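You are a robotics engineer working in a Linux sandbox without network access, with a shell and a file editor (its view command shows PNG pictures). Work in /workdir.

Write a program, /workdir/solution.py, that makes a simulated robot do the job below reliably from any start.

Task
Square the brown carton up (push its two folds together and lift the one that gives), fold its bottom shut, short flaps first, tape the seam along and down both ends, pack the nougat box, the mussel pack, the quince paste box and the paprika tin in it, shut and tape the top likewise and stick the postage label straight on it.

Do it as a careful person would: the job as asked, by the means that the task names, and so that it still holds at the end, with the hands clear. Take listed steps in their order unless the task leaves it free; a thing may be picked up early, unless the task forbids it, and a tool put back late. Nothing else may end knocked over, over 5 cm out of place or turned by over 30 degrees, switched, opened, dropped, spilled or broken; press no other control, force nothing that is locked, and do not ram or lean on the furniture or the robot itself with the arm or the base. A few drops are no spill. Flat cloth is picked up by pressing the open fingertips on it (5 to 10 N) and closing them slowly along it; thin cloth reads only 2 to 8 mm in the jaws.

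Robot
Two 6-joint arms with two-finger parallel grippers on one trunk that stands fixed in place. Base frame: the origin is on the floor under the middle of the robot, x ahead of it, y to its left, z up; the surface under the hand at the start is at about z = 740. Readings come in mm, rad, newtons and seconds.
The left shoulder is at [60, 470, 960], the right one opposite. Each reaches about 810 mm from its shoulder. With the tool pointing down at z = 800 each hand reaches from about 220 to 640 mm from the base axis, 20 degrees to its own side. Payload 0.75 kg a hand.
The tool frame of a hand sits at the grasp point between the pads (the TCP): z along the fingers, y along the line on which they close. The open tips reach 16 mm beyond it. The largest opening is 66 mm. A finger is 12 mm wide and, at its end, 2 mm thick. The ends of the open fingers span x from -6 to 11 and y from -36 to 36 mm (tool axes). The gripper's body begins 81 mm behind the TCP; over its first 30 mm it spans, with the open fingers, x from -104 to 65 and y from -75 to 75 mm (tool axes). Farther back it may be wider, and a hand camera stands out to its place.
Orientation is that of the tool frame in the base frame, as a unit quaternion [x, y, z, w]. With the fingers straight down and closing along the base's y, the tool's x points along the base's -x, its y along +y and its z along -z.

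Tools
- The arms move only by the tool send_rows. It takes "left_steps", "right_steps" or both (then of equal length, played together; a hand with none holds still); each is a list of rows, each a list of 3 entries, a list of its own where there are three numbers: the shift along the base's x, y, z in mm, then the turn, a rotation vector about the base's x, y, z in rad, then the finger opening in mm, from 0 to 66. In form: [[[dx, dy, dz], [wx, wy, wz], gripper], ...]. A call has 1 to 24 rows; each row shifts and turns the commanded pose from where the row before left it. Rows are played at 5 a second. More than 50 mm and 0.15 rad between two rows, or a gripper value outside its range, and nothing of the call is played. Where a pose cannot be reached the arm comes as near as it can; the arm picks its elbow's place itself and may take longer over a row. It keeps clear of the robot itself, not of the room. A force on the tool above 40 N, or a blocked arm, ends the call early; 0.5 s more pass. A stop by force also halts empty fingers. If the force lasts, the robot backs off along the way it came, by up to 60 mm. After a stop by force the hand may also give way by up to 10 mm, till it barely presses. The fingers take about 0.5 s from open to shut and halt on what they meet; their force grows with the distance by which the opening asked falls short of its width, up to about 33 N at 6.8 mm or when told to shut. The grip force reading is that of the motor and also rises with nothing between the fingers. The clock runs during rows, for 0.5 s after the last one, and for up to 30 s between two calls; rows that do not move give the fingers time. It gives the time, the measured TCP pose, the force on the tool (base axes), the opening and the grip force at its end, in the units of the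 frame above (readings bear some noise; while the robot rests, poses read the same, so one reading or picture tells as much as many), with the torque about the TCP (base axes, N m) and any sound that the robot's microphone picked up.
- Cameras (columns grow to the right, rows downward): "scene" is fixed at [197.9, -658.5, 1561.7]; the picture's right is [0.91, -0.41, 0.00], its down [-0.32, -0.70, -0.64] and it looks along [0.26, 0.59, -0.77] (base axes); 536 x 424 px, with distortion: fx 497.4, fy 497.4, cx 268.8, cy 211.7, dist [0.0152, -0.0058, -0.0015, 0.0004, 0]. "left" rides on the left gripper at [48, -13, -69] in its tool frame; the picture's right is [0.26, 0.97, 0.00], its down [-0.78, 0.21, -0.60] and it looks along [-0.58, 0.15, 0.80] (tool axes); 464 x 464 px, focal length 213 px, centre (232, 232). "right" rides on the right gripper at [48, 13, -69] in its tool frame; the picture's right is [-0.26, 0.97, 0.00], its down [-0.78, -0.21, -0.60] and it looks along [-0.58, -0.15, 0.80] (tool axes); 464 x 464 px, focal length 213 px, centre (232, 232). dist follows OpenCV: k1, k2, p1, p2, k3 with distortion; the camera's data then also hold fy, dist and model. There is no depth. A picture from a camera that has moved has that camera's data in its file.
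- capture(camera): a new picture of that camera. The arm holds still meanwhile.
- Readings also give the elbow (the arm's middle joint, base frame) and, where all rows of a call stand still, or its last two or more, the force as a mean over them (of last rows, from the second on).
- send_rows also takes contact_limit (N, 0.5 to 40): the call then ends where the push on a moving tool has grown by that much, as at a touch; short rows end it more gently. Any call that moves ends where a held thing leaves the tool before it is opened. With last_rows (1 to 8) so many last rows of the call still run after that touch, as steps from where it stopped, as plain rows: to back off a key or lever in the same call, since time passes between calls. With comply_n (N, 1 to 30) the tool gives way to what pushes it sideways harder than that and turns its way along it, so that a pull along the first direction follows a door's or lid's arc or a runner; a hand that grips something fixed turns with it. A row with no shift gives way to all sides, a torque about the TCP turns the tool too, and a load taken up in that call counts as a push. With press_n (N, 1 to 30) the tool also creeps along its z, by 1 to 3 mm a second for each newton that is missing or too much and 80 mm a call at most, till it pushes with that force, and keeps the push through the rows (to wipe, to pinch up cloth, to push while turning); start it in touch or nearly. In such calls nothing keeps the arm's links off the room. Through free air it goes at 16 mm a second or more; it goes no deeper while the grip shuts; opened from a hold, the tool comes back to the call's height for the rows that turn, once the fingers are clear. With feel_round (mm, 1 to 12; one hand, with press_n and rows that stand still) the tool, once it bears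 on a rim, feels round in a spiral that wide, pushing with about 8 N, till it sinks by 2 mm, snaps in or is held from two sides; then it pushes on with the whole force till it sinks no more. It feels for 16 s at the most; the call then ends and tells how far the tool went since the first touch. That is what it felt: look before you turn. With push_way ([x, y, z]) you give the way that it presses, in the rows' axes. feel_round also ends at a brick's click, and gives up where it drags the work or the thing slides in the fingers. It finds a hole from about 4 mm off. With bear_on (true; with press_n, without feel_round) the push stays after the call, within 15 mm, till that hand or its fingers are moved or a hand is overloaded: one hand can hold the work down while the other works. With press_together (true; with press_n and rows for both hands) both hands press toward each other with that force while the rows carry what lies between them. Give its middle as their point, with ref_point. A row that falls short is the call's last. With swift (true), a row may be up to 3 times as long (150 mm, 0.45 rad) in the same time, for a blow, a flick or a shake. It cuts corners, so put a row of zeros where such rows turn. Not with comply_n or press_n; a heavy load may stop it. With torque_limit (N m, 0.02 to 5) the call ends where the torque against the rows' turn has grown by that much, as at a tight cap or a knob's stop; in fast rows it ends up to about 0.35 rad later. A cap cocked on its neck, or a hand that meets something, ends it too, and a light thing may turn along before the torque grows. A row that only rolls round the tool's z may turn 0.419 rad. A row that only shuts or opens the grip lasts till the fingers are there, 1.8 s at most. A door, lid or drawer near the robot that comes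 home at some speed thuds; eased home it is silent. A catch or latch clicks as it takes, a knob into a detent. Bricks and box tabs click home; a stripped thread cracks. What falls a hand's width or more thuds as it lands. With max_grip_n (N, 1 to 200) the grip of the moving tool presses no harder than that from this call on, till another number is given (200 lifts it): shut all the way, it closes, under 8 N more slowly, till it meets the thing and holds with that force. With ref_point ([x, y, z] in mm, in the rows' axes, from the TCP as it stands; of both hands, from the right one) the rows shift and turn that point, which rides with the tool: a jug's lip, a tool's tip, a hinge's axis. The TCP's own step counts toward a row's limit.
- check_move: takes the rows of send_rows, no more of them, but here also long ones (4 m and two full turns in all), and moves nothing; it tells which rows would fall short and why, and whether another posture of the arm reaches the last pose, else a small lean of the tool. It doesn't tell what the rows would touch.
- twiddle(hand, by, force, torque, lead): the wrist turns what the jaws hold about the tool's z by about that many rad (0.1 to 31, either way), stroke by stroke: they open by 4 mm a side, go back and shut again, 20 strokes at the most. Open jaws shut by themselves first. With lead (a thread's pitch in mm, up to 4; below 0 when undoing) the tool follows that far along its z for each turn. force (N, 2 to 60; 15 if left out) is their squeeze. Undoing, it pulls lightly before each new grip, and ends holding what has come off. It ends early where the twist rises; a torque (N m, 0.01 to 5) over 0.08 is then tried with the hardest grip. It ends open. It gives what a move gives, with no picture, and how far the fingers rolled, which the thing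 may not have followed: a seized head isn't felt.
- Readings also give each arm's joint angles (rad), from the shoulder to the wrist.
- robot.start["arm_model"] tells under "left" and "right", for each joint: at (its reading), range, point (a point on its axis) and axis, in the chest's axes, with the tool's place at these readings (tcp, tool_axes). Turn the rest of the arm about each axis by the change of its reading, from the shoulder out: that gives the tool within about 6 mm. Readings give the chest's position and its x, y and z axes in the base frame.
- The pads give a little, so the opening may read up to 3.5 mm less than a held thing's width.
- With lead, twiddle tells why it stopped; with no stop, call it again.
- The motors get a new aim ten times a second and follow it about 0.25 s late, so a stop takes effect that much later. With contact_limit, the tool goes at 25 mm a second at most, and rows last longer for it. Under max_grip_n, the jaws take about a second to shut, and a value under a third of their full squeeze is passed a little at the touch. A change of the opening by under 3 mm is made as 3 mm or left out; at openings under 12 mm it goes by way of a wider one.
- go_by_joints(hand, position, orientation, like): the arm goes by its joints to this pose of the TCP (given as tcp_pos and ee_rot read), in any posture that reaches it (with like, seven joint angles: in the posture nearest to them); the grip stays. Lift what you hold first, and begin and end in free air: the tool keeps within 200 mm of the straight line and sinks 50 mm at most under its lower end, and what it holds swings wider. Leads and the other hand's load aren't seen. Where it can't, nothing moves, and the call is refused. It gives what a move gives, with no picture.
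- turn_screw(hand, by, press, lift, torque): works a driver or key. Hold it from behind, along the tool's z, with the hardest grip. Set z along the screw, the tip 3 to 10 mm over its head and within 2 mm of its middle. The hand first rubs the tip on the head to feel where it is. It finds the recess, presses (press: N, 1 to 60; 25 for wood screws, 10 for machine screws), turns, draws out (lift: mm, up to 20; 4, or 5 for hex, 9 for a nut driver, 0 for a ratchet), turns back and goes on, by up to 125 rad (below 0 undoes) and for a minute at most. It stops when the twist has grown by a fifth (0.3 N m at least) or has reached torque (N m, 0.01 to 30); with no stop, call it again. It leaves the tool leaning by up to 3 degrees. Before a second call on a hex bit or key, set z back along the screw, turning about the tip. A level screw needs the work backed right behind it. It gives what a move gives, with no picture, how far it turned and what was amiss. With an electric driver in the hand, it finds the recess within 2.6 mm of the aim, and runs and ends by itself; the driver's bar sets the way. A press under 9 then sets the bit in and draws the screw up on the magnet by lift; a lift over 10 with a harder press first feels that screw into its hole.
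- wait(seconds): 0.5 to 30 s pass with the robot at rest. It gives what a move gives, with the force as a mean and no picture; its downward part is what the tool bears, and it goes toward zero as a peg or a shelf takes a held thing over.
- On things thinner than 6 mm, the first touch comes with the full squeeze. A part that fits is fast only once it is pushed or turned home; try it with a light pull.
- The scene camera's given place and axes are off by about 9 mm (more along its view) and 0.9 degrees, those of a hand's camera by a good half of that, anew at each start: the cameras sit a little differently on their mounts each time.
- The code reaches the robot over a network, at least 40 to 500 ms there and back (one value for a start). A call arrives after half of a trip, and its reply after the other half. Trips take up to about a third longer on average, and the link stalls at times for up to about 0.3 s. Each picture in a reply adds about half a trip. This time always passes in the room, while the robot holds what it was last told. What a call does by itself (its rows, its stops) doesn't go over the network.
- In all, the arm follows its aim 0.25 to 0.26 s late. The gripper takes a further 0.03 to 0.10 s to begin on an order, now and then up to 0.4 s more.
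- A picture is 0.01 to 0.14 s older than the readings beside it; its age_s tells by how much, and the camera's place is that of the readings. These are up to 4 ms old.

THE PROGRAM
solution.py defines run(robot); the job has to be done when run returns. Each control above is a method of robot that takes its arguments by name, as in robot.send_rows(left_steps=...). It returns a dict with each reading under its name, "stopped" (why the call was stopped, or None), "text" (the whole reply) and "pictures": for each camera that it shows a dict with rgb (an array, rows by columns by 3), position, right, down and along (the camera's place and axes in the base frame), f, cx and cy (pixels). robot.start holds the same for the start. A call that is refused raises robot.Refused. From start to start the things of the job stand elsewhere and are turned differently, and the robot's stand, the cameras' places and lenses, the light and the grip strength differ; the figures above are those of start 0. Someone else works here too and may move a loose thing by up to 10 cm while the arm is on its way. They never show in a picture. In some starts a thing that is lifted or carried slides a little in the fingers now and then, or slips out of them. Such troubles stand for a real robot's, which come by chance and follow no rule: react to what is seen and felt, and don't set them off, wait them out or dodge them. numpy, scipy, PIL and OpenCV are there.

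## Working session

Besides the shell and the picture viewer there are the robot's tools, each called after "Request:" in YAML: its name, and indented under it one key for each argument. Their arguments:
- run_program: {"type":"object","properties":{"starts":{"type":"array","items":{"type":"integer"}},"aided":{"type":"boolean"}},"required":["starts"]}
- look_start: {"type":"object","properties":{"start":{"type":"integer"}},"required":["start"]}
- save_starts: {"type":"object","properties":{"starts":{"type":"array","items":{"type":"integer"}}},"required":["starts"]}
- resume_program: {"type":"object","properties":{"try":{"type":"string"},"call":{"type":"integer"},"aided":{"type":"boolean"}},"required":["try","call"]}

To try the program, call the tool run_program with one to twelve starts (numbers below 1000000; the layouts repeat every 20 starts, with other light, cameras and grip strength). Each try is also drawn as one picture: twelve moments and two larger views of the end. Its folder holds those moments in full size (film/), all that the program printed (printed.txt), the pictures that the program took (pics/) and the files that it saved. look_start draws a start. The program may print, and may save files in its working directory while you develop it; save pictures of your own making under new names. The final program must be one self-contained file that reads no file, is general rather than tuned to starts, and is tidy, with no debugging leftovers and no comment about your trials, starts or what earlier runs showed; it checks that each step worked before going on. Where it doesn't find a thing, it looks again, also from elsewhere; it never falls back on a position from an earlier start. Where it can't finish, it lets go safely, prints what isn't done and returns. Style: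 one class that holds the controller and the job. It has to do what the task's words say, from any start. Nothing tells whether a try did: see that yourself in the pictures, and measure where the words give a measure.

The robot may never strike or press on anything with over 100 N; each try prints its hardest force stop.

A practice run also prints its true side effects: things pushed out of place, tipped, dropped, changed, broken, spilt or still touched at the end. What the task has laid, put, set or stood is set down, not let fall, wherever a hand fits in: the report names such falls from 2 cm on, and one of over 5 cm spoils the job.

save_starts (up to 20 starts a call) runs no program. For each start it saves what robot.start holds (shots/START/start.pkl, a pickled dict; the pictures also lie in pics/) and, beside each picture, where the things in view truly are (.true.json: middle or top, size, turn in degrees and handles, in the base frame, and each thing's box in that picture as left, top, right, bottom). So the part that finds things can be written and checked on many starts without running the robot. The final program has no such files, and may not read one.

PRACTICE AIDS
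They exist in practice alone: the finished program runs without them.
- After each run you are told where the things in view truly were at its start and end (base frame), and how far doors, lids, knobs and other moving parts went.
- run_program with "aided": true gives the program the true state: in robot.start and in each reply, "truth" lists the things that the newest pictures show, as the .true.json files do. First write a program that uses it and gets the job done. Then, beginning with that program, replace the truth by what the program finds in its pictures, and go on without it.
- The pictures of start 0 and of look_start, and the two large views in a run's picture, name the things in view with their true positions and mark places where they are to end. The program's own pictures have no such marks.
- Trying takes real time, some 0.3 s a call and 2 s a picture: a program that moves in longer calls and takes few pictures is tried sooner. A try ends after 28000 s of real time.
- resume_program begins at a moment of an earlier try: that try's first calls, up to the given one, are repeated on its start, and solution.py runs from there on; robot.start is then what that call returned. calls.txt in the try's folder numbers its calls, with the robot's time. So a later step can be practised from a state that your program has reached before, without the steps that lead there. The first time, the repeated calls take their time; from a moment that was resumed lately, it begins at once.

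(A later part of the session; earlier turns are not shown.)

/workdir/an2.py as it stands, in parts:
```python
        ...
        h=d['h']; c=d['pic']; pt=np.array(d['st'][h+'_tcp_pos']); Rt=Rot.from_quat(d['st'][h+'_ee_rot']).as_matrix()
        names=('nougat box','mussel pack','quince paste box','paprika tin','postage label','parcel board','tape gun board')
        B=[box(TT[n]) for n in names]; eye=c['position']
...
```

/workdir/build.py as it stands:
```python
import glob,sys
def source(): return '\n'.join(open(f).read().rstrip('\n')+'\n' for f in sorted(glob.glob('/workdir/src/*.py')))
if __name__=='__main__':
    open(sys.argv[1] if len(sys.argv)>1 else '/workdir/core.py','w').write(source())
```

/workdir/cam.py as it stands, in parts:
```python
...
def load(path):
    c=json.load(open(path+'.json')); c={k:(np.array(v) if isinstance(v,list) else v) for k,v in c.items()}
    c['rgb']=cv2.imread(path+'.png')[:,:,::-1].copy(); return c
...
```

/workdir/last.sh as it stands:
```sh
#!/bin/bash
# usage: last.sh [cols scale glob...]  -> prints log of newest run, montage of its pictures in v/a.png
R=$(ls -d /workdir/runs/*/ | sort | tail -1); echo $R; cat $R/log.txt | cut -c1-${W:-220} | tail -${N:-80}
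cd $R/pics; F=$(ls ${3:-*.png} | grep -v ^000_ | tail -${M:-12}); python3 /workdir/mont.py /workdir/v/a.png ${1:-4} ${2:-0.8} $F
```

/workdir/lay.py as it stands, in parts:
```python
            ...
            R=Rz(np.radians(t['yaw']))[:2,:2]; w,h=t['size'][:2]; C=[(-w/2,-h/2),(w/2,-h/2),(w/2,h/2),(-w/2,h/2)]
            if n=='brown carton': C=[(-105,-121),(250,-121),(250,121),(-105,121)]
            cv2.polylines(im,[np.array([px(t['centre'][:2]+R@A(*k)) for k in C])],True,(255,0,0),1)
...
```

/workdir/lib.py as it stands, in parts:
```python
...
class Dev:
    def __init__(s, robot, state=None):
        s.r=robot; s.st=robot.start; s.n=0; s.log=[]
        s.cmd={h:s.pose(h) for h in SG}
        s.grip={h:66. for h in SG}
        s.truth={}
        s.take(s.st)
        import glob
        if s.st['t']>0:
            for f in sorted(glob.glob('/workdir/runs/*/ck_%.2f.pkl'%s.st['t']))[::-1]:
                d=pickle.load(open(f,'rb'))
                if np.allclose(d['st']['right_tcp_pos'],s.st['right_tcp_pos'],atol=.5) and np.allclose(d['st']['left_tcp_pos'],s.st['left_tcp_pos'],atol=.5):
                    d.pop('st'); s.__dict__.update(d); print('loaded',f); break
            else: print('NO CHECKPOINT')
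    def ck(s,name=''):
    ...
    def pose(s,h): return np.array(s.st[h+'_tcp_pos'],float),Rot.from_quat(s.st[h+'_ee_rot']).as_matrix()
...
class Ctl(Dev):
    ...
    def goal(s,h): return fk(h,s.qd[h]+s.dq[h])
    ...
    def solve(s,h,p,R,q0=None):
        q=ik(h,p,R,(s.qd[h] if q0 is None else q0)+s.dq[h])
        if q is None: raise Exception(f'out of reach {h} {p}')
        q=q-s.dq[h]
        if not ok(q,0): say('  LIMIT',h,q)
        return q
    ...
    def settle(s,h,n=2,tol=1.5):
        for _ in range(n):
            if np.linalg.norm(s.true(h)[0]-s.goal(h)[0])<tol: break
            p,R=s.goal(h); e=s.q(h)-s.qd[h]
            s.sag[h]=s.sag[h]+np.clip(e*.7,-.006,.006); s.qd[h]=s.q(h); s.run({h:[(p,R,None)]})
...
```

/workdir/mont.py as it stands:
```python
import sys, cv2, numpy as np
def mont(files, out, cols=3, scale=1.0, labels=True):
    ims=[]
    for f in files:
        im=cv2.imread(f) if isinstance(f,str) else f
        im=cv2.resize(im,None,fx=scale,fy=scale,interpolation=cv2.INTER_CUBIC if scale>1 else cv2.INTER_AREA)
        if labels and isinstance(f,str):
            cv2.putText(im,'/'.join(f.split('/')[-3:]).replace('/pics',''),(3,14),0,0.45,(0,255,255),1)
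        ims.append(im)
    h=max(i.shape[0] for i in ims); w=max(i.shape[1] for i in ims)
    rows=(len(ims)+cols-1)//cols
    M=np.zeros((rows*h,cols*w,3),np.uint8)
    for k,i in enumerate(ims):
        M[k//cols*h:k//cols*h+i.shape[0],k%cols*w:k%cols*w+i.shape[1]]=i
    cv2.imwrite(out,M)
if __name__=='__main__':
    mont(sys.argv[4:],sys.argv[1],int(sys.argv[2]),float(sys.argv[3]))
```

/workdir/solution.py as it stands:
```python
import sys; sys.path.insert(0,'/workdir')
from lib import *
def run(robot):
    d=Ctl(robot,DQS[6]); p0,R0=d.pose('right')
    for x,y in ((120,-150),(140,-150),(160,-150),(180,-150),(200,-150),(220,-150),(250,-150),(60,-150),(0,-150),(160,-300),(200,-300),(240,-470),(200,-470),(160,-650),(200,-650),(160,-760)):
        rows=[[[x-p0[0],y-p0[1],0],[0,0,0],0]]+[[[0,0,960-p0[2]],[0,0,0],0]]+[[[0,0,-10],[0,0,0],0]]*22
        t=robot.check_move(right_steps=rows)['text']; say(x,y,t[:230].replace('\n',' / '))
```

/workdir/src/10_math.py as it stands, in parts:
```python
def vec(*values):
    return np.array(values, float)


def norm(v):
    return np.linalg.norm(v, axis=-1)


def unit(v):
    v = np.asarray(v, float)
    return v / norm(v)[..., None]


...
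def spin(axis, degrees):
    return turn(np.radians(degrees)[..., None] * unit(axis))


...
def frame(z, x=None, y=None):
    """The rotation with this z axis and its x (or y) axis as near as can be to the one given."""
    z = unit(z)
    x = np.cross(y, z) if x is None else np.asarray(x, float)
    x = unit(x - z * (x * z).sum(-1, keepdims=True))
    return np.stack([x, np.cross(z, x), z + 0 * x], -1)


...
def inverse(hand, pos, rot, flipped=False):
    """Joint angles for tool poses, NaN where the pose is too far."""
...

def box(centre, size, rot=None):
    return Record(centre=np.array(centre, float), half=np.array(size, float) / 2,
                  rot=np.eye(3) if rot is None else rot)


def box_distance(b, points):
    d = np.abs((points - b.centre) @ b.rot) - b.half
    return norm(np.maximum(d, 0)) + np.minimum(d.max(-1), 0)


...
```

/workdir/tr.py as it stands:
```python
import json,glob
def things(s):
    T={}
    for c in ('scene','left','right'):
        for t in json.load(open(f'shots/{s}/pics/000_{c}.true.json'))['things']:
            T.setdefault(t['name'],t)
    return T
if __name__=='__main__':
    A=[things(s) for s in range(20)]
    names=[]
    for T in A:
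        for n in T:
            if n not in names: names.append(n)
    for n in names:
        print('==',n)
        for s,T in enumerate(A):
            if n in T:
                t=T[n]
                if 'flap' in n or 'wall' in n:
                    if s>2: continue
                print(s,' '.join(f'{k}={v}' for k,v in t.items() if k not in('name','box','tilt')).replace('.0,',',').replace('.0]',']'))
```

```bash
cd /workdir && python3 - <<'EOF'
from tr import things
for s in range(20):
    T=things(s)
    for n in ('carton leaflet','red tape gun','yellow t-shirt'):
        if n in T: print(s,T[n])
EOF
tail -30 runs/021_start6/printed.txt | cut -c1-300; cat runs/021_start6/solution.py; cat runs/021_start6/log.txt
```

```text
14 {'name': 'yellow t-shirt', 'centre': [723.0, 285.0, 776.0], 'corners': [[622.0, 336.0, 747.0], [770.0, 167.0, 752.0], [821.0, 251.0, 746.0], [652.0, 384.0, 748.0]], 'top_z': 855.0, 'own_corners': [[644.0, 280.0, 745.0], [716.0, 289.0, 745.0], [772.0, 186.0, 745.0], [668.0, 361.0, 745.0]], 'lies_open': 0.2, 'neck': [806.0, 263.0, 749.0], 'box': [93, 148, 167, 227]}
19 {'name': 'carton leaflet', 'centre': [752.0, -338.0, 873.0], 'size': [420.0, 193.0, 265.0], 'yaw': -87.0, 'tilt': 0, 'foot_top_z': [740.0, 1005.0], 'box': [235, -2, 442, 129]}
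19 {'name': 'red tape gun', 'centre': [411.0, -663.0, 777.0], 'size': [307.0, 125.0, 58.0], 'yaw': 6.0, 'tilt': 0, 'foot_top_z': [748.0, 806.0], 'handles': [[320.0, -689.0, 777.0]], 'box': [482, 116, 541, 239]}
CHECKPOINT gripped call 7 t 9.3
Traceback (most recent call last):
  File "solution.py", line 14, in run
    d.goj('right',A(420,-120,1120),R2,0 if ok(ik('right',A(420,-120,1120),R2,flip=0)) else 1); d.cap('right'); d.cap('scene'); d.tr('red tape'); d.ck('held')
    ~~~~~^^^^^^^^^^^^^^^^^^^^^^^^^^^^^^^^^^^^^^^^^^^^^^^^^^^^^^^^^^^^^^^^^^^^^^^^^^^^^^^^^^^^
  File "/workdir/lib.py", line 128, in goj
    s.call('go_by_joints',hand=h,position=pc.tolist(),orientation=Rot.from_matrix(Rc).as_quat().tolist(),like=np.insert(qc,2,0).tolist())
    ~~~~~~^^^^^^^^^^^^^^^^^^^^^^^^^^^^^^^^^^^^^^^^^^^^^^^^^^^^^^^^^^^^^^^^^^^^^^^^^^^^^^^^^^^^^^^^^^^^^^^^^^^^^^^^^^^^^^^^^^^^^^^^^^^^^^^
  File "/workdir/lib.py", line 67, in call
    r=getattr(s.r,name)(**kw); s.n+=1
Refused: it found no way there; nothing moved
import sys; sys.path.insert(0,'/workdir')
from lib import *
def run(robot):
    d=Ctl(robot,DQS[6]); out=[]; G=A(459,-477,777)
    R=toolR(tilt(45,0),[1,0,0]); P=G+A(-52,-18,-9)
    say(ik('right',P,R,flip=0),ik('right',P,R,flip=1))
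    f=0 if ok(ik('right',P,R,flip=0)) else 1
    d.goj('right',P+[-20,0,100],R,f); d.go('right',P+[-20,0,40]); d.go('right',P,v=10); d.settle('right'); d.cap('right')
    d.go('right',g=0,n=4); d.cap('right'); d.ck('gripped')
    d.go('right',P+[0,0,150],v=15); d.cap('right'); d.cap('scene'); d.tr('red tape')
    Rg=np.column_stack([A(0,0,-1),A(1,0,0),A(0,-1,0)]); R2=Rg@R
    say(ik('right',A(420,-100,1120),R2,flip=0),ik('right',A(420,-100,1120),R2,flip=1))
    d.go('left',A(350,250,1050))
    d.goj('right',A(420,-120,1120),R2,0 if ok(ik('right',A(420,-120,1120),R2,flip=0)) else 1); d.cap('right'); d.cap('scene'); d.tr('red tape'); d.ck('held')
    p,R=d.true('right'); ro=p+Rg@A(194,-32,9); say('roller',ro)
    for e in ((0,150,20),(60,130,20),(-90,110,20),(30,110,-60),(-110,50,0)):
        c=view(d,'left',ro+A(*e),ro+[0,0,10])
        if c: out.append(c)
    pickle.dump((out,d.true('right')),open('gun.pkl','wb'))
[-0.12  0.43  2.62  3.01  0.69  0.02] [-0.12  0.43  2.62 -0.13 -0.69 -3.12]
[1] r 387 -496 869 | e 0 -1 1 | F 8 -3 -6
[2] r 387 -496 810 | e -0 -1 2 | F 4 1 5
[3] r 407 -496 768 | e 0 -1 -0 | F -5 -0 7
[5] r 409 -495 768 | e 2 -0 0 | F -6 1 4 | gap 22.0 gf 33.3
[8] r 404 -496 913 | e -3 -1 -5 | F 0 -0 -4 | gap 21.7 gf 32.9
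     red tape gun {'centre': [453.0, -479.0, 921.0], 'size': [307.0, 125.0, 58.0], 'yaw': 0.0, 'tilt': 5}
[ 0.57  0.23  1.26  0.68  1.24 -1.1 ] [ 0.57  0.23  1.26 -2.46 -1.24  2.05]
[11] l 350 250 1057 | e -0 0 7 | F 9 -8 2
```

View /workdir/runs/018_start6/film.png

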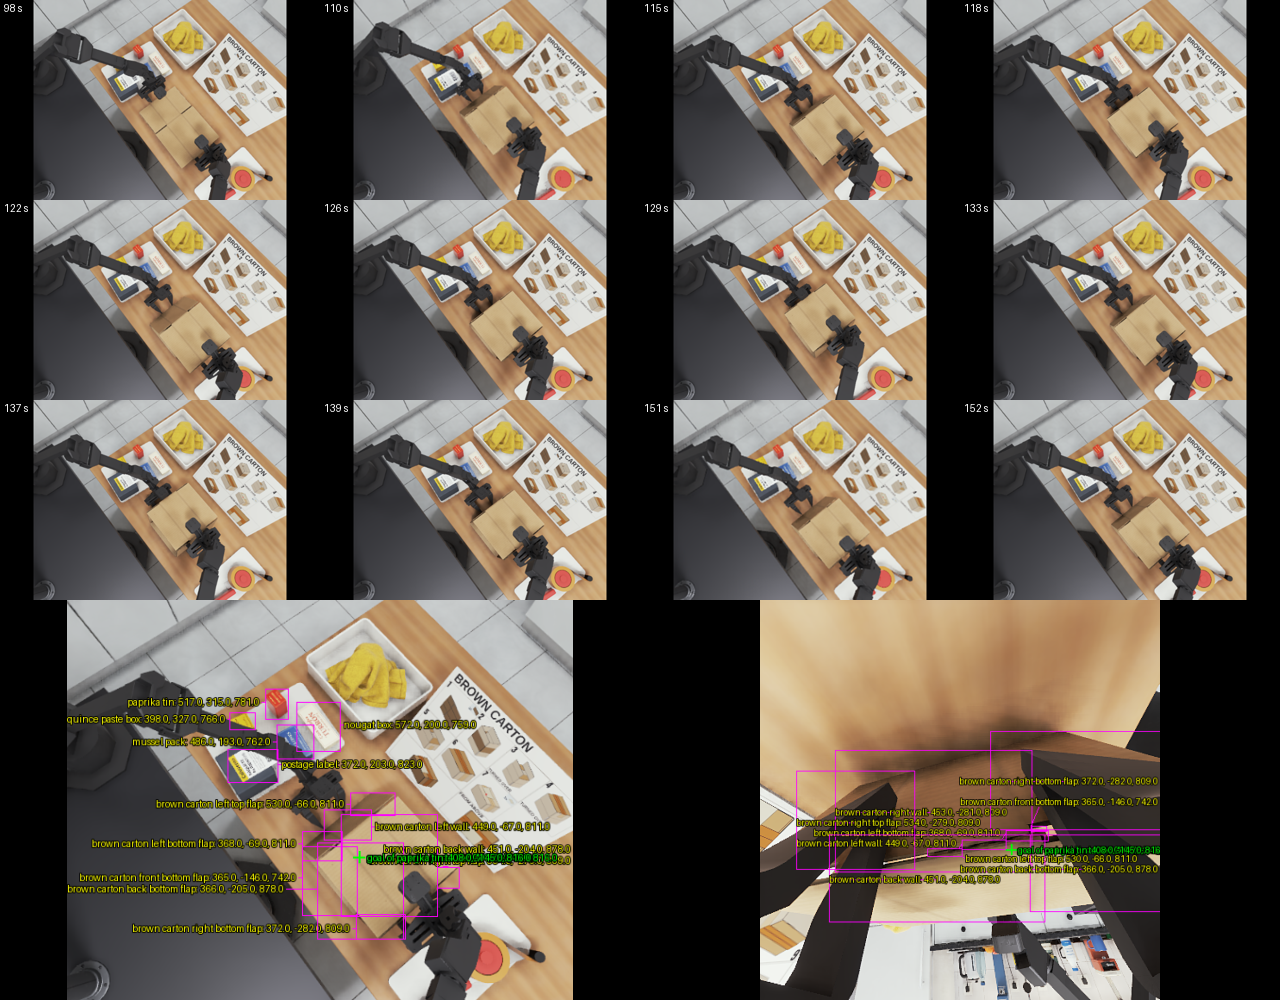

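```bash
cd /workdir && cat > dev.py <<'EOF'
import sys, glob, pickle, time, traceback, os
sys.path.insert(0,'/workdir')
import build
exec(compile(build.source(),'/workdir/core.py','exec'))
open('/workdir/core.py','w').write(build.source())
np.set_printoptions(suppress=True,precision=2,linewidth=200)
DQS={4:{'right':[1.8,.8,-.7,-4.1,-.6,2.3],'left':[.6,.3,-.8,-3.0,1.8,.3]},6:{'right':[.3,-.8,1.2,.3,-2.1,-.6],'left':[.5,.5,-.7,-1.3,.3,-.5]}}
_log=None
def say(*a):
    global _log
    if _log is None: _log=open('log.txt','w')
    print(*a,file=_log,flush=True)
I=lambda v:' '.join('%.0f'%x for x in np.ravel(v))
def tilted(t,az):
    t,az=np.radians(np.broadcast_arrays(t,az)); return np.stack([np.sin(t)*np.cos(az),np.sin(t)*np.sin(az),-np.cos(t)],-1)
def carton_truth(truth):
    T={t['name'].replace('brown carton ',''):t for t in truth}
    ths=[T[n]['now'] if n[0] in 'lr' else 180-T[n]['now'] for n in T if n.endswith(' wall')]
    if not ths: return None
    th=ths[0]; e=vec(np.cos(np.radians(th)),0,np.sin(np.radians(th))); m=vec(e[2],0,-e[0])
    C={'front':-72.5*e-1.85*Z,'back':72.5*e+1.85*Z,'left':-105*X-1.85*m,'right':105*X+1.85*m}
    P,Q=[],[]
    for n,t in T.items():
        w=n.split()
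        if n=='brown carton': P.append(C['front']);Q.append(t['centre'])
        elif n.endswith(' wall'): P.append(C[w[0]]);Q.append(t['centre'])
        elif n.endswith(' flap'): P.append(C[w[0]]+Y*(48.5 if w[0] in('front','back') else 45)*(1 if w[1]=='top' else -1));Q.append(t['pivot'])
    P,Q=np.array(P),np.array(Q,float)
    if len(P)<3: return None
    R=Rotation.align_vectors(Q-Q.mean(0),P-P.mean(0))[0].as_matrix(); c=Q.mean(0)-R@P.mean(0)
    return Record(c=c,u=R[:,0],a=R[:,1],n=R[:,2],theta=th,res=np.abs(P@R.T+c-Q).max(),flaps={n[0]+n.split()[1][0].upper():t['now'] for n,t in T.items() if n.endswith(' flap')})
class Dev(Packer):
    verbose=True
    def __init__(s,robot,start=None):
        s.n=0; s.truth={}; s.last_truth=[]
        Packer.__init__(s,robot); s.take(robot.start)
        if start in DQS: s.offset={h:np.radians(DQS[start][h]) for h in SIDE}
        st=robot.start
        if st['t']>0:
            for f in sorted(glob.glob('/workdir/runs/*/ck_%.2f.pkl'%st['t']))[::-1]:
                d=pickle.load(open(f,'rb'))
                if 'now' in d and all(np.allclose(d['now'][h+'_tcp_pos'],st[h+'_tcp_pos'],atol=.5) for h in SIDE):
                    d.pop('now'); s.__dict__.update(d); say('loaded',f); break
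            else: print('NO CHECKPOINT'); raise SystemExit
        else:
            for h in SIDE:
                s.sent[h]=(s.sent[h][0]+8.5*Z,frame(-Z,x=-X)); s.extra[h]=inverse(h,*s.sent[h])-s.aim[h]
    def setup(s): pass
    def ck(s,name=''):
        s.call('wait',seconds=.5)
        d={k:v for k,v in s.__dict__.items() if k not in('robot',)}
        pickle.dump(d,open('ck_%.2f.pkl'%s.now['t'],'wb')); print('CK',name,s.n); say('CK',name,'call',s.n,'t',s.now['t'])
    def take(s,r):
        if r.get('truth'): s.last_truth=r['truth']
        for t in r.get('truth',[]): s.truth[t['name']]=t
    def call(s,name,**kw):
        try: r=Packer.call(s,name,**kw)
        except s.robot.Refused as e: say('  REFUSED',name,e); raise
        s.n+=1
        if name=='capture': s.take(r)
        if r.get('stopped'): say('  STOPPED',r['stopped'][:110])
        for k in r:
            if 'heard' in k or 'out of reach' in k: say('  !',k[:30],r[k])
        return r
    def rep(s,*hs,tag=''):
        out=[]
        for h in hs:
            p,R=s.pose(h); pc,Rc=s.goal(h)
            out.append(f"{h[0]} {I(p)} e {I(p-pc)} F {I(s.force(h))}"+(f" gap {s.gap(h)}" if s.grip[h]<66 else ''))
        say(f"[{s.n}]",tag,' | '.join(out))
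    def follow(s,paths,*a,**k):
        r=Packer.follow(s,paths,*a,**k)
        if s.verbose: s.rep(*paths)
        return r
    def state(s,*cams,tag=''):
        tr=[]
        for c in cams or ('scene',): s.call('capture',camera=c); tr+=s.last_truth
        k=carton_truth(tr)
        if k is None: say('   no carton'); return
        say('   ',tag,'th %.1f'%k.theta,'c',I(k.c),'u',k.u,'a',k.a,'res %.0f'%k.res,' '.join(f'{n} {v:.0f}' for n,v in sorted(k.flaps.items(),key=lambda x:x[0][::-1])))
        s.k=k; return k
    def true_world(s):
        for n,t in s.truth.items():
            if 'size' in t and 'centre' in t and 'carton' not in n and 'label'!=n[-5:]: s.world[n]=box(t['centre'],t['size'],spin(Z,t['yaw']))
    def world6(s):
        s.true_world()
        s.world['leaflet']=box((770,-180,873),(193,420,265)); s.world['basin']=box((770,225,800),(220,310,120))
        s.world['red tape gun']=box((459,-477,777),(307,125,58)); s.world['gun board']=box((459,-477,744),(330,150,8))
    def tube(s,k):
        e=k.u*np.cos(np.radians(k.theta))+k.n*np.sin(np.radians(k.theta))
        s.world['carton']=box(k.c,(218+145*abs(e@k.u),244,145*(e@k.n)+8),np.column_stack([k.u,k.a,k.n]))
EOF
cat > solution.py <<'EOF'
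exec(open('/workdir/dev.py').read())
def run(robot):
    d=Dev(robot,6); d.world6(); k=d.state(); d.tube(k); u=unit(k.u*[1,1,0])
    A=k.c-u*177.5; C=k.c+u*177.5; A[2]=C[2]=742
    def side(h,p,t):
        w=u*-SIDE[h]; R=frame(w*np.sin(np.radians(t))-Z*np.cos(np.radians(t)),x=-w); return p-R@vec(-4,0,16),R
    for h,p,t in (('left',A-25*u,28),('right',C+14*u,10)):
        P,R=side(h,p,t); t0=time.time(); b=d.choose(h,np.array([[P+60*Z,P]]),R,touch=('table','carton','gun board')); say(h,b and (b.q[0],b.room,b.score),time.time()-t0)
        t0=time.time(); d.travel(h,b.q[0]); say(time.time()-t0); d.glide(h,P,step=15,free=True); d.settle(h)
    d.glide('left',*side('left',A-2*u,28),step=10)
    d.glide('right',*side('right',C-24*u,10),step=8)
    d.glide('right',*side('right',C-25*u+31*Z,10),step=8)
    for i in range(8):
        d.glide('right',*side('right',C-(30+5*i)*u+31*Z,10),step=2); k=d.state()
        if k.theta>4: break
    def arc(th,push,move,r=138): th=np.radians(th); return A+u*(210+move+r*np.cos(th)-push)+Z*(r*np.sin(th)-2)
    for th,push,move,tl in ((20,20,0,28),(35,12,10,32),(50,8,30,38),(65,4,55,44),(80,0,80,50),(95,-2,90,52)):
        d.together({'left':side('left',A+u*(move+2)+3*Z,tl),'right':side('right',arc(th,push,move),12)},6); d.state()
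    d.together({'left':side('left',A+u*(90-10)+5*Z,50),'right':side('right',arc(70,-10,90),12)},8); d.state()
    d.together({'left':side('left',A+u*(90-20)+10*Z,48),'right':side('right',arc(50,-30,90)+20*Z,12)},8); d.state()
    d.ck('open')
EOF
```

```text
(no output)
```

Request:
run_program:
  starts: [6]
  aided: true

```text
start 6: the program crashed; ended at 8 s after 6 calls; force stops 0; side effects: none; picture: runs/026_start6/film.png
truly, at the start (base frame, mm): brown carton middle [431.0, -128.0, 742.0], turned -90.0 degrees; nougat box middle [572.0, 200.0, 759.0], turned 87.0 degrees; brown carton inside top [388.0, -128.0, 816.0], turned -90.0 degrees; mussel pack middle [486.0, 193.0, 762.0], turned 82.0 degrees; quince paste box middle [398.0, 326.0, 766.0], turned 81.0 degrees; paprika tin middle [518.0, 315.0, 781.0], turned 91.0 degrees; postage label middle [372.0, 203.0, 823.0], turned 85.0 degrees; label feeder middle [346.0, 206.0, 785.0], turned 85.0 degrees; brown carton left bottom flap middle [349.0, -95.0, 748.0], turned to 0.0 degrees (shut 90.0, open 0.0); brown carton front bottom flap middle [345.0, -128.0, 742.0], turned to 0.0 degrees (shut 90.0, open 0.0); brown carton left wall middle [431.0, -95.0, 748.0], turned to 2.0 degrees (shut 90.0, open 0.0); parcel board middle [451.0, 246.0, 744.0], turned 85.0 degrees; brown carton left top flap middle [512.0, -95.0, 748.0], turned to 0.0 degrees (shut 90.0, open 0.0); brown carton back bottom flap middle [346.0, -273.0, 751.0], turned to 0.0 degrees (shut 90.0, open 0.0); brown carton front top flap middle [516.0, -128.0, 742.0], turned to 0.0 degrees (shut 90.0, open 0.0); brown carton back wall middle [431.0, -273.0, 751.0], turned to 178.0 degrees (shut 90.0, open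 0.0)
truly, at the end (base frame, mm): brown carton middle [431.0, -128.0, 742.0], turned -90.0 degrees; nougat box middle [572.0, 200.0, 759.0], turned 87.0 degrees; brown carton inside top [388.0, -128.0, 816.0], turned -90.0 degrees; mussel pack middle [486.0, 193.0, 762.0], turned 82.0 degrees; quince paste box middle [398.0, 326.0, 766.0], turned 81.0 degrees; paprika tin middle [518.0, 315.0, 781.0], turned 91.0 degrees; postage label middle [372.0, 203.0, 823.0], turned 85.0 degrees; brown carton left wall middle [431.0, -95.0, 748.0], turned to 2.0 degrees (shut 90.0, open 0.0); brown carton left top flap middle [512.0, -95.0, 748.0], turned to 0.0 degrees (shut 90.0, open 0.0); brown carton left bottom flap middle [349.0, -95.0, 748.0], turned to 0.0 degrees (shut 90.0, open 0.0); brown carton front top flap middle [516.0, -128.0, 742.0], turned to 0.0 degrees (shut 90.0, open 0.0); brown carton front bottom flap middle [345.0, -128.0, 742.0], turned to 0.0 degrees (shut 90.0, open 0.0); label feeder middle [346.0, 206.0, 785.0], turned 85.0 degrees; parcel board middle [451.0, 246.0, 744.0], turned 85.0 degrees; brown carton back wall middle [431.0, -273.0, 751.0], turned to 178.0 degrees (shut 90.0, open 0.0); brown carton back top flap middle [516.0, -273.0, 751.0], turned to 0.0 degrees (shut 90.0, open 0.0)
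truly, parts that move: brown carton left bottom flap turns from 90 (shut) to 0 (open) degrees: 0 at the start, 0 to 0 on the way, 0 at the end; brown carton front bottom flap turns from 90 (shut) to 0 (open) degrees: 0 at the start, 0 to 0 on the way, 0 at the end; brown carton left wall turns from 90 (shut) to 0 (open) degrees: 2 at the start, 2 to 2 on the way, 2 at the end; brown carton left top flap turns from 90 (shut) to 0 (open) degrees: 0 at the start, 0 to 0 on the way, 0 at the end; brown carton back bottom flap turns from 90 (shut) to 0 (open) degrees: 0 at the start, 0 to 0 on the way, 0 at the end; brown carton front top flap turns from 90 (shut) to 0 (open) degrees: 0 at the start, 0 to 0 on the way, 0 at the end; brown carton back wall turns from 90 (shut) to 0 (open) degrees: 178 at the start, 178 to 178 on the way, 178 at the end; brown carton back top flap turns from 90 (shut) to 0 (open) degrees: 0 at the start, 0 to 0 on the way, 0 at the end
Traceback (most recent call last):
  File "solution.py", line 9, in run
    t0=time.time(); d.travel(h,b.q[0]); say(time.time()-t0); d.glide(h,P,step=15,free=True); d.settle(h)
                               ^^^
AttributeError: 'NoneType' object has no attribute 'q'
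```

```bash
cd /workdir && ./last.sh 4 0.7
```

```text
/workdir/runs/026_start6/
     th 2.0 c 431 -200 746 u [ 0. -1.  0.] a [1. 0. 0.] res 1 bB 0 fB 0 lB 0 fT 0 lT 0
left (array([ 0.78,  0.78,  1.28,  0.49,  0.79, -1.09]), np.float64(30.99255576724591), np.float64(0.9319319680780958)) 0.0012636184692382812
[2]  l 431 14 811 e -0 0 -4 F -10 10 4
3.6271586418151855
[3]  l 433 15 757 e 2 2 3 F -10 11 8
[4]  l 434 14 757 e 3 1 3 F -10 13 11
[5]  l 434 13 758 e 3 0 3 F -8 11 12
[6]  l 434 13 758 e 3 0 3 F 3 2 14
right None 0.000982522964477539
```

```bash
cd /workdir && python3 - <<'EOF'
s=open('src/10_math.py').read()
s=s.replace('''def box(centre, size, rot=None):
    return Record(centre=np.array(centre, float), half=np.array(size, float) / 2,
                  rot=np.eye(3) if rot is None else rot)


def box_distance(b, points):
    d = np.abs((points - b.centre) @ b.rot) - b.half
    return norm(np.maximum(d, 0)) + np.minimum(d.max(-1), 0)
''','''def box(centre, size, rot=None, corner=0.0):
    """A box whose edges along its z are rounded by corner."""
    return Record(centre=np.array(centre, float), half=np.array(size, float) / 2,
                  rot=np.eye(3) if rot is None else rot, corner=corner)


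def box_distance(b, points):
    def outside(s, t):
        return np.hypot(np.maximum(s, 0), np.maximum(t, 0)) + np.minimum(np.maximum(s, t), 0)

    d = np.abs((points - b.centre) @ b.rot) - b.half
    return outside(outside(d[..., 0] + b.corner, d[..., 1] + b.corner) - b.corner, d[..., 2])


def gun_boxes(pos, rot):
    """The tape gun's roll, handle and head; its x points from the handle to the roller."""
    parts = {"gun roll": ((35, 9, 0), (108, 108, 58), 54), "gun handle": ((-87, -18, -3), (134, 24, 34), 0),
             "gun head": ((112, -30, 0), (84, 66, 58), 20)}
    return {name: box(pos + rot @ vec(*at), size, rot, corner) for name, (at, size, corner) in parts.items()}
''')
open('src/10_math.py','w').write(s)
s=open('dev.py').read()
s=s.replace("s.world['red tape gun']=box((459,-477,777),(307,125,58));","s.world.pop('red tape gun',0); s.world.update(gun_boxes(vec(459,-477,777),np.eye(3)));")
open('dev.py','w').write(s)
EOF
cat > solution.py <<'EOF'
exec(open('/workdir/dev.py').read())
def run(robot):
    d=Dev(robot,6); d.world6(); k=d.state(); d.tube(k); u=unit(k.u*[1,1,0])
    # two-hand drag
    c0=k.c*[1,1,0]+753*Z; c1=vec(400,-185,753); u1=spin(Z,-100)@X
    ps=lambda s,f: c0+(c1-c0)*f+s*(spin(Z,-90-10*f)@X)
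    S={}
    for h,s in (('left',-110),('right',70)):
        t,az,ro=[x.ravel() for x in np.meshgrid([5,20,35,45],np.arange(0,360,30),np.arange(0,360,45))]
        R=(frame(tilted(t,az),x=-X)@spin(Z,ro))[:,None]; P=np.array([ps(s,0)+50*Z,ps(s,0),ps(s,1)])-R@TIP
        b=S[h]=d.choose(h,P,R,cost=t/20,opening=0,touch=('table','carton')); say(h,t[b.index],az[b.index],ro[b.index],b.room,b.score)
        d.travel(h,b.q[0],grip=0); d.settle(h)
    d.together({h:(b.pos[1]-6*Z,b.rot[1]) for h,b in S.items()},5)
    d.together({h:(b.pos[2]-6*Z,b.rot[1]) for h,b in S.items()},8)
    d.together({h:(b.pos[2]+60*Z,b.rot[1]) for h,b in S.items()},4,free=True)
    k=d.state(); d.tube(k); u=unit(k.u*[1,1,0])
    A=k.c-u*177.5; C=k.c+u*177.5; A[2]=C[2]=743
    def side(h,p,t):
        w=u*-SIDE[h]; R=frame(w*np.sin(np.radians(t))-Z*np.cos(np.radians(t)),x=-w); return p-R@vec(-4,0,16),R
    for h,p,t in (('left',A-25*u,28),('right',C+14*u,10)):
        P,R=side(h,p,t); t0=time.time(); b=d.choose(h,np.array([[P+60*Z,P]]),R,opening=66,touch=('table','carton','gun board')); say(h,b and (b.q[0],b.room,b.score),time.time()-t0)
        t0=time.time(); d.travel(h,b.q[0],grip=66); d.settle(h); d.glide(h,P,step=15)
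    d.glide('left',*side('left',A-2*u,28),step=10)
    d.glide('right',*side('right',C-24*u,10),step=8)
    d.glide('right',*side('right',C-25*u+31*Z,10),step=8)
    for i in range(8):
        d.glide('right',*side('right',C-(30+5*i)*u+31*Z,10),step=2); k=d.state()
        if k.theta>4: break
    def arc(th,push,move,r=138): th=np.radians(th); return A+u*(210+move+r*np.cos(th)-push)+Z*(r*np.sin(th)-2)
    for th,push,move,tl in ((20,20,0,28),(35,12,10,32),(50,8,30,38),(65,4,55,44),(80,0,80,50),(95,-2,90,52)):
        d.together({'left':side('left',A+u*(move+2)+3*Z,tl),'right':side('right',arc(th,push,move),12)},6); d.state()
    d.together({'left':side('left',A+u*(90-10)+5*Z,50),'right':side('right',arc(70,-10,90),12)},8); d.state()
    d.together({'left':side('left',A+u*(90-20)+10*Z,48),'right':side('right',arc(50,-30,90)+20*Z,12)},8); d.state()
    d.ck('open')
EOF
```

```text
(no output)
```

Request:
run_program:
  starts: [6]
  aided: true

```text
start 6: the program ran to its end; ended at 62 s after 52 calls; force stops 1, the hardest at 40 N; side effects: none; picture: runs/027_start6/film.png
truly, at the start (base frame, mm): brown carton middle [431.0, -128.0, 742.0], turned -90.0 degrees; nougat box middle [572.0, 200.0, 759.0], turned 87.0 degrees; brown carton inside top [388.0, -128.0, 816.0], turned -90.0 degrees; mussel pack middle [486.0, 193.0, 762.0], turned 82.0 degrees; quince paste box middle [398.0, 326.0, 766.0], turned 81.0 degrees; paprika tin middle [518.0, 315.0, 781.0], turned 91.0 degrees; postage label middle [372.0, 203.0, 823.0], turned 85.0 degrees; label feeder middle [346.0, 206.0, 785.0], turned 85.0 degrees; brown carton left bottom flap middle [349.0, -95.0, 748.0], turned to 0.0 degrees (shut 90.0, open 0.0); brown carton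 front bottom flap middle [345.0, -128.0, 742.0], turned to 0.0 degrees (shut 90.0, open 0.0); brown carton left wall middle [431.0, -95.0, 748.0], turned to 2.0 degrees (shut 90.0, open 0.0); parcel board middle [451.0, 246.0, 744.0], turned 85.0 degrees; brown carton left top flap middle [512.0, -95.0, 748.0], turned to 0.0 degrees (shut 90.0, open 0.0); brown carton back bottom flap middle [346.0, -273.0, 751.0], turned to 0.0 degrees (shut 90.0, open 0.0); brown carton front top flap middle [516.0, -128.0, 742.0], turned to 0.0 degrees (shut 90.0, open 0.0); brown carton back wall middle [431.0, -273.0, 751.0], turned to 178.0 degrees (shut 90.0, open 0.0)
truly, at the end (base frame, mm): brown carton middle [427.0, -104.0, 742.0], turned -96.0 degrees; nougat box middle [572.0, 200.0, 759.0], turned 87.0 degrees; brown carton inside top [385.0, -99.0, 816.0], turned -96.0 degrees; mussel pack middle [486.0, 193.0, 762.0], turned 82.0 degrees; quince paste box middle [398.0, 326.0, 766.0], turned 81.0 degrees; paprika tin middle [518.0, 315.0, 781.0], turned 91.0 degrees; postage label middle [372.0, 203.0, 823.0], turned 85.0 degrees; brown carton left wall middle [431.0, -71.0, 748.0], turned to 2.0 degrees (shut 90.0, open 0.0); brown carton left bottom flap middle [350.0, -62.0, 748.0], turned to 0.0 degrees (shut 90.0, open 0.0); brown carton left top flap middle [511.0, -81.0, 748.0], turned to 0.0 degrees (shut 90.0, open 0.0); brown carton front bottom flap middle [343.0, -94.0, 742.0], turned to 0.0 degrees (shut 90.0, open 0.0); brown carton front top flap middle [512.0, -113.0, 742.0], turned to 0.2 degrees (shut 90.0, open 0.0); red tape gun middle [459.0, -477.0, 777.0], turned 0.0 degrees; tape gun board middle [460.0, -490.0, 744.0], turned -90.0 degrees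; brown carton back wall middle [411.0, -248.0, 751.0], turned to 178.0 degrees (shut 90.0, open 0.0); brown carton back bottom flap middle [326.0, -238.0, 751.0], turned to 0.1 degrees (shut 90.0, open 0.0)
truly, parts that move: brown carton left bottom flap turns from 90 (shut) to 0 (open) degrees: 0 at the start, 0 to 0 on the way, 0 at the end; brown carton front bottom flap turns from 90 (shut) to 0 (open) degrees: 0 at the start, 0 to 0 on the way, 0 at the end; brown carton left wall turns from 90 (shut) to 0 (open) degrees: 2 at the start, 2 to 2.1 on the way, 2 at the end; brown carton left top flap turns from 90 (shut) to 0 (open) degrees: 0 at the start, 0 to 0 on the way, 0 at the end; brown carton back bottom flap turns from 90 (shut) to 0 (open) degrees: 0 at the start, 0 to 0.1 on the way, 0.1 at the end; brown carton front top flap turns from 90 (shut) to 0 (open) degrees: 0 at the start, 0 to 0.2 on the way, 0.2 at the end; brown carton back wall turns from 90 (shut) to 0 (open) degrees: 178 at the start, 178 to 178 on the way, 178 at the end; brown carton back top flap turns from 90 (shut) to 0 (open) degrees: 0 at the start, 0 to 0.1 on the way, 0.1 at the end
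CK open 52
```

```bash
cd /workdir && ./last.sh 4 0.7
```

```text
/workdir/runs/027_start6/
     th 2.0 c 431 -200 746 u [ 0. -1.  0.] a [1. 0. 0.] res 1 bB 0 fB 0 lB 0 fT 0 lT 0
left 35 300 0 32.26226912727971 3.1714587531535234
[2]  l 427 -84 811 e 0 -2 -5 F -8 12 4 gap 0.0
[3]  l 426 -84 812 e -0 -2 -4 F 3 -3 -2 gap 0.0
[4]  l 424 -79 805 e -2 3 -12 F 6 -12 -4 gap 0.0
[5]  l 424 -81 810 e -2 1 -6 F -2 0 -7 gap 0.0
right 5 210 45 60.0 0.8890404743495962
[6]  r 431 -270 819 e -1 -0 0 F 2 2 5 gap 0.0
[7]  l 427 -83 765 e 1 -0 5 F -9 9 9 gap 0.0 | r 432 -270 769 e -0 -1 6 F -1 0 16 gap 0.0
[8]  l 418 -69 764 e 3 -0 4 F 11 -14 -6 gap 0.0 | r 393 -253 770 e 4 -0 7 F 11 3 2 gap 0.0
[9]  l 413 -67 820 e -1 2 -6 F 1 1 -7 gap 0.0 | r 387 -252 828 e -2 1 -1 F -0 0 -7 gap 0.0
     th 2.0 c 408 -188 746 u [-0.12 -0.99  0.  ] a [ 0.99 -0.12 -0.  ] res 1 bB 0 fB 0 lB 0 bT 0 fT 0 lT 0
left (array([ 0.74,  0.79,  1.25,  0.52,  0.87, -1.25]), np.float64(28.944731889643236), np.float64(0.631227116939479)) 0.0010309219360351562
[11]  l 433 24 817 e -1 -0 2 F 8 -9 -6
[12]  l 434 24 817 e -0 0 2 F 14 -11 -5
[13]  l 437 24 759 e 3 0 4 F -9 10 5
right (array([ 0.16,  0.22,  2.19,  0.26,  0.69, -1.49]), np.float64(21.377631580834656), np.float64(0.9388195395397843)) 0.0010824203491210938
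[14]  r 386 -384 821 e 1 1 3 F 11 2 -4
[15]  r 384 -385 820 e -0 0 1 F 10 1 -3
[16]  r 383 -386 759 e -1 -1 1 F 1 0 6
[17]  l 432 -1 759 e 1 -2 3 F -7 8 5
[18]  r 392 -362 760 e 3 -15 2 F -11 -21 9
[19]  r 392 -359 789 e 3 -13 0 F -2 -15 -7
[20]  r 393 -358 790 e 3 -17 1 F -6 -22 6
     th 2.1 c 412 -178 761 u [-0.13 -0.99  0.09] a [ 0.99 -0.13 -0.  ] res 1 bB 0 fB 0 lB 0 bT 0 fT 0 lT 0
[22]  r 394 -357 788 e 4 -20 -1 F -10 -25 4
     th 2.1 c 413 -176 760 u [-0.12 -0.99  0.08] a [ 0.99 -0.12  0.  ] res 1 bB 0 fB 0 lB 0 bT 0 fT 0 lT 0
[24]  r 395 -355 788 e 4 -24 -1 F -10 -28 4
     th 2.1 c 414 -175 760 u [-0.13 -0.99  0.08] a [ 0.99 -0.13 -0.  ] res 1 bB 0 fB 0 lB 0 bT 0 fT 0 lT 0
[26]  r 397 -352 788 e 5 -26 -1 F -11 -32 4
     th 2.1 c 416 -172 760 u [-0.13 -0.99  0.08] a [ 0.99 -0.13  0.  ] res 1 bB 0 fB 0 lB 0 bT 0 fT 0 lT 0
[28]  r 399 -351 788 e 6 -30 -1 F -9 -35 4
     th 2.1 c 417 -171 760 u [-0.13 -0.99  0.08] a [ 0.99 -0.13  0.  ] res 1 bB 0 fB 0 lB 0 bT 0 fT 0 lT 0
[30]  r 399 -350 787 e 7 -34 -2 F -10 -38 4
     th 2.1 c 418 -170 759 u [-0.13 -0.99  0.08] a [ 0.99 -0.13  0.  ] res 1 bB 0 fB 0 lB 0 bT 0 fT 0 lT 0
  STOPPED stopped in row 3 (right hand): the force on the tool passed its limit at 40 N (the readings are from after the
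[32]  r 401 -349 786 e 0 0 0 F 4 1 1
     th 2.0 c 419 -170 746 u [-0.13 -0.99  0.  ] a [ 0.99 -0.13 -0.  ] res 1 bB 0 fB 0 lB 0 bT 0 fT 0 lT 0
[34]  r 404 -304 794 e 10 2 5 F -2 -1 -4
     th 2.0 c 419 -170 746 u [-0.13 -0.99  0.  ] a [ 0.99 -0.13 -0.  ] res 1 bB 0 fB 0 lB 0 bT 0 fT 0 lT 0
[36]  l 434 -7 766 e 3 -4 8 F -6 7 0 | r 389 -337 806 e -2 -1 3 F 8 4 -7
     th 2.0 c 419 -176 746 u [-0.11 -0.99  0.  ] a [ 0.99 -0.11 -0.  ] res 1 bB 0 fB 0 lB 0 bT 0 fT 0 lT 0
[38]  l 432 -14 766 e 3 -2 8 F 5 -5 2 | r 395 -338 840 e 5 -1 5 F -1 0 -7
     th 2.0 c 419 -176 746 u [-0.11 -0.99  0.  ] a [ 0.99 -0.11 -0.  ] res 1 bB 0 fB 0 lB 0 bT 0 fT 0 lT 0
[40]  l 436 -37 777 e 8 -7 21 F -3 3 4 | r 394 -340 866 e 4 -2 4 F -0 -0 -8
     th 2.0 c 419 -176 746 u [-0.11 -0.99  0.  ] a [ 0.99 -0.11 -0.  ] res 1 bB 0 fB 0 lB 0 bT 0 fT 0 lT 0
[42]  l 430 -61 772 e 6 -6 17 F -11 10 6 | r 394 -337 886 e 4 -1 5 F -0 -1 -7
     th 2.0 c 419 -176 746 u [-0.11 -0.99  0.  ] a [ 0.99 -0.11 -0.  ] res 1 bB 0 fB 0 lB 0 bT 0 fT 0 lT 0
[44]  l 428 -84 770 e 6 -5 17 F -10 12 6 | r 395 -332 896 e 4 -1 5 F -0 -1 -7
     th 2.0 c 419 -176 746 u [-0.11 -0.99  0.  ] a [ 0.99 -0.11 -0.  ] res 1 bB 0 fB 0 lB 0 bT 0 fT 0 lT 0
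[46]  l 426 -95 770 e 6 -7 18 F -12 12 7 | r 398 -308 898 e 4 -1 5 F -9 -3 -1
     th 2.0 c 419 -176 746 u [-0.11 -0.99  0.  ] a [ 0.99 -0.11 -0.  ] res 1 bB 0 fB 0 lB 0 bT 0 fT 0 lT 0
[48]  l 426 -82 767 e 4 -6 12 F 12 -14 -9 | r 390 -374 888 e 4 -1 3 F 10 2 -2
     th 2.0 c 419 -176 746 u [-0.11 -0.99  0.  ] a [ 0.99 -0.11 -0.  ] res 1 bB 0 fB 0 lB 0 bT 0 fT 0 lT 0
[50]  l 426 -72 773 e 3 -5 12 F 12 -12 -9 | r 378 -434 885 e 0 1 3 F 11 1 -4
     th 2.0 c 419 -176 746 u [-0.11 -0.99  0.  ] a [ 0.99 -0.11 -0.  ] res 1 bB 0 fB 0 lB 0 fT 0 lT 0
CK open call 52 t 62.3
```

```bash
cd /workdir && cat > solution.py <<'EOF'
exec(open('/workdir/dev.py').read())
def run(robot):
    d=Dev(robot); d.verbose=False
    def side(h,p,t):
        w=u*-SIDE[h]; R=frame(w*np.sin(np.radians(t))-Z*np.cos(np.radians(t)),x=-w); return p-R@vec(-4,0,16),R
    d.shift('left',60*Z); d.shift('right',30*Z)
    for tl,tr,lift,zl in ((28,10,30,737),(24,14,30,737),(21,17,12,737),(33,14,30,737),(24,5,30,737),(24,23,30,737),(15,14,30,737),(30,8,65,737),(36,2,100,737),(24,14,30,742)):
        k=d.state(); u=unit(k.u*[1,1,0]); A=k.c-u*177.5; C=k.c+u*177.5; A[2]=zl; C[2]=740
        back=(A[1]+12)/u[1]*-1   # keep A near y=-12
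        d.together({'left':side('left',A-15*u+50*Z,tl),'right':side('right',C+14*u+50*Z,tr)},6,free=True)
        d.together({'left':side('left',A-15*u,tl),'right':side('right',C+14*u,tr)},4)
        A=A+u*8;C=C+u*8
        d.glide('left',*side('left',A,tl),step=8)
        d.glide('right',*side('right',C-22*u,tr),step=8)
        ph=np.arcsin(lift/355); w=u*np.cos(ph)+Z*np.sin(ph); C=A*[1,1,0]+740*Z+355*w
        d.glide('right',*side('right',C-22*w,tr),step=8); log=[]; last=0
        for i in range(9):
            e=(d.pose('right')[0]-d.goal('right')[0])@w; F=d.force('right')@w; log.append('%.0f/%.0f'%(F,e))
            if e<last-2 or e<6 or norm(d.force('right'))>34: break
            last=e
            if not d.glide('right',*side('right',C-(26+4*i)*w,tr),step=2): break
        say('TRIAL',tl,tr,lift,zl,' '.join(log),'| left z err %.1f'%(d.pose('left')[0]-d.goal('left')[0])[2]); d.state()
        d.glide('right',*side('right',A*[1,1,0]+748*Z+345*u,tr),step=15); d.glide('right',*side('right',A*[1,1,0]+748*Z+365*u,tr),step=10)
        d.together({'left':side('left',A-22*u+20*Z,tl),'right':side('right',A*[1,1,0]+780*Z+368*u,tr)},3)
EOF
```

```text
(no output)
```

Request:
resume_program:
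  try: "runs/027_start6"
  call: 52
  aided: true

```text
start 6: the program ran to its end; ended at 195 s after 123 calls; force stops 6, the hardest at 55 N; side effects: none; picture: runs/028_start6/film.png
truly, at the start (base frame, mm): brown carton middle [431.0, -128.0, 742.0], turned -90.0 degrees; nougat box middle [572.0, 200.0, 759.0], turned 87.0 degrees; brown carton inside top [388.0, -128.0, 816.0], turned -90.0 degrees; mussel pack middle [486.0, 193.0, 762.0], turned 82.0 degrees; quince paste box middle [398.0, 326.0, 766.0], turned 81.0 degrees; paprika tin middle [518.0, 315.0, 781.0], turned 91.0 degrees; postage label middle [372.0, 203.0, 823.0], turned 85.0 degrees; label feeder middle [346.0, 206.0, 785.0], turned 85.0 degrees; brown carton left bottom flap middle [349.0, -95.0, 748.0], turned to 0.0 degrees (shut 90.0, open 0.0); brown carton front bottom flap middle [345.0, -128.0, 742.0], turned to 0.0 degrees (shut 90.0, open 0.0); brown carton left wall middle [431.0, -95.0, 748.0], turned to 2.0 degrees (shut 90.0, open 0.0); parcel board middle [451.0, 246.0, 744.0], turned 85.0 degrees; brown carton left top flap middle [512.0, -95.0, 748.0], turned to 0.0 degrees (shut 90.0, open 0.0); brown carton back bottom flap middle [346.0, -273.0, 751.0], turned to 0.0 degrees (shut 90.0, open 0.0); brown carton front top flap middle [516.0, -128.0, 742.0], turned to 0.0 degrees (shut 90.0, open 0.0); brown carton back wall middle [431.0, -273.0, 751.0], turned to 178.0 degrees (shut 90.0, open 0.0)
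truly, at the end (base frame, mm): brown carton middle [432.0, -52.0, 742.0], turned -95.0 degrees; nougat box middle [572.0, 200.0, 759.0], turned 87.0 degrees; brown carton inside top [390.0, -48.0, 816.0], turned -95.0 degrees; mussel pack middle [486.0, 193.0, 762.0], turned 82.0 degrees; quince paste box middle [398.0, 326.0, 766.0], turned 81.0 degrees; paprika tin middle [518.0, 315.0, 781.0], turned 91.0 degrees; postage label middle [372.0, 203.0, 823.0], turned 85.0 degrees; brown carton left wall middle [434.0, -19.0, 748.0], turned to 2.0 degrees (shut 90.0, open 0.0); brown carton left top flap middle [515.0, -26.0, 748.0], turned to -0.0 degrees (shut 90.0, open 0.0); brown carton left bottom flap middle [353.0, -13.0, 748.0], turned to 0.0 degrees (shut 90.0, open 0.0); brown carton right wall middle [417.0, -229.0, 744.0], turned to 2.0 degrees (shut 90.0, open 0.0); red tape gun middle [459.0, -477.0, 777.0], turned 0.0 degrees; brown carton right top flap middle [498.0, -235.0, 744.0], turned to 0.1 degrees (shut 90.0, open 0.0); brown carton front top flap middle [517.0, -59.0, 742.0], turned to 0.2 degrees (shut 90.0, open 0.0); brown carton front bottom flap middle [347.0, -45.0, 742.0], turned to 0.0 degrees (shut 90.0, open 0.0); brown carton right bottom flap middle [337.0, -222.0, 744.0], turned to -0.1 degrees (shut 90.0, open 0.0)
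truly, parts that move: brown carton left bottom flap turns from 90 (shut) to 0 (open) degrees: 0 at the start, 0 to 0 on the way, 0 at the end; brown carton front bottom flap turns from 90 (shut) to 0 (open) degrees: 0 at the start, 0 to 0 on the way, 0 at the end; brown carton left wall turns from 90 (shut) to 0 (open) degrees: 2 at the start, 2 to 2.1 on the way, 2 at the end; brown carton left top flap turns from 90 (shut) to 0 (open) degrees: 0 at the start, 0 to 0 on the way, -0 at the end; brown carton back bottom flap turns from 90 (shut) to 0 (open) degrees: 0 at the start, 0 to 0.1 on the way, 0.1 at the end; brown carton front top flap turns from 90 (shut) to 0 (open) degrees: 0 at the start, 0 to 0.2 on the way, 0.2 at the end; brown carton back wall turns from 90 (shut) to 0 (open) degrees: 178 at the start, 178 to 178 on the way, 178 at the end; brown carton back top flap turns from 90 (shut) to 0 (open) degrees: 0 at the start, 0 to 0.1 on the way, 0.1 at the end
```

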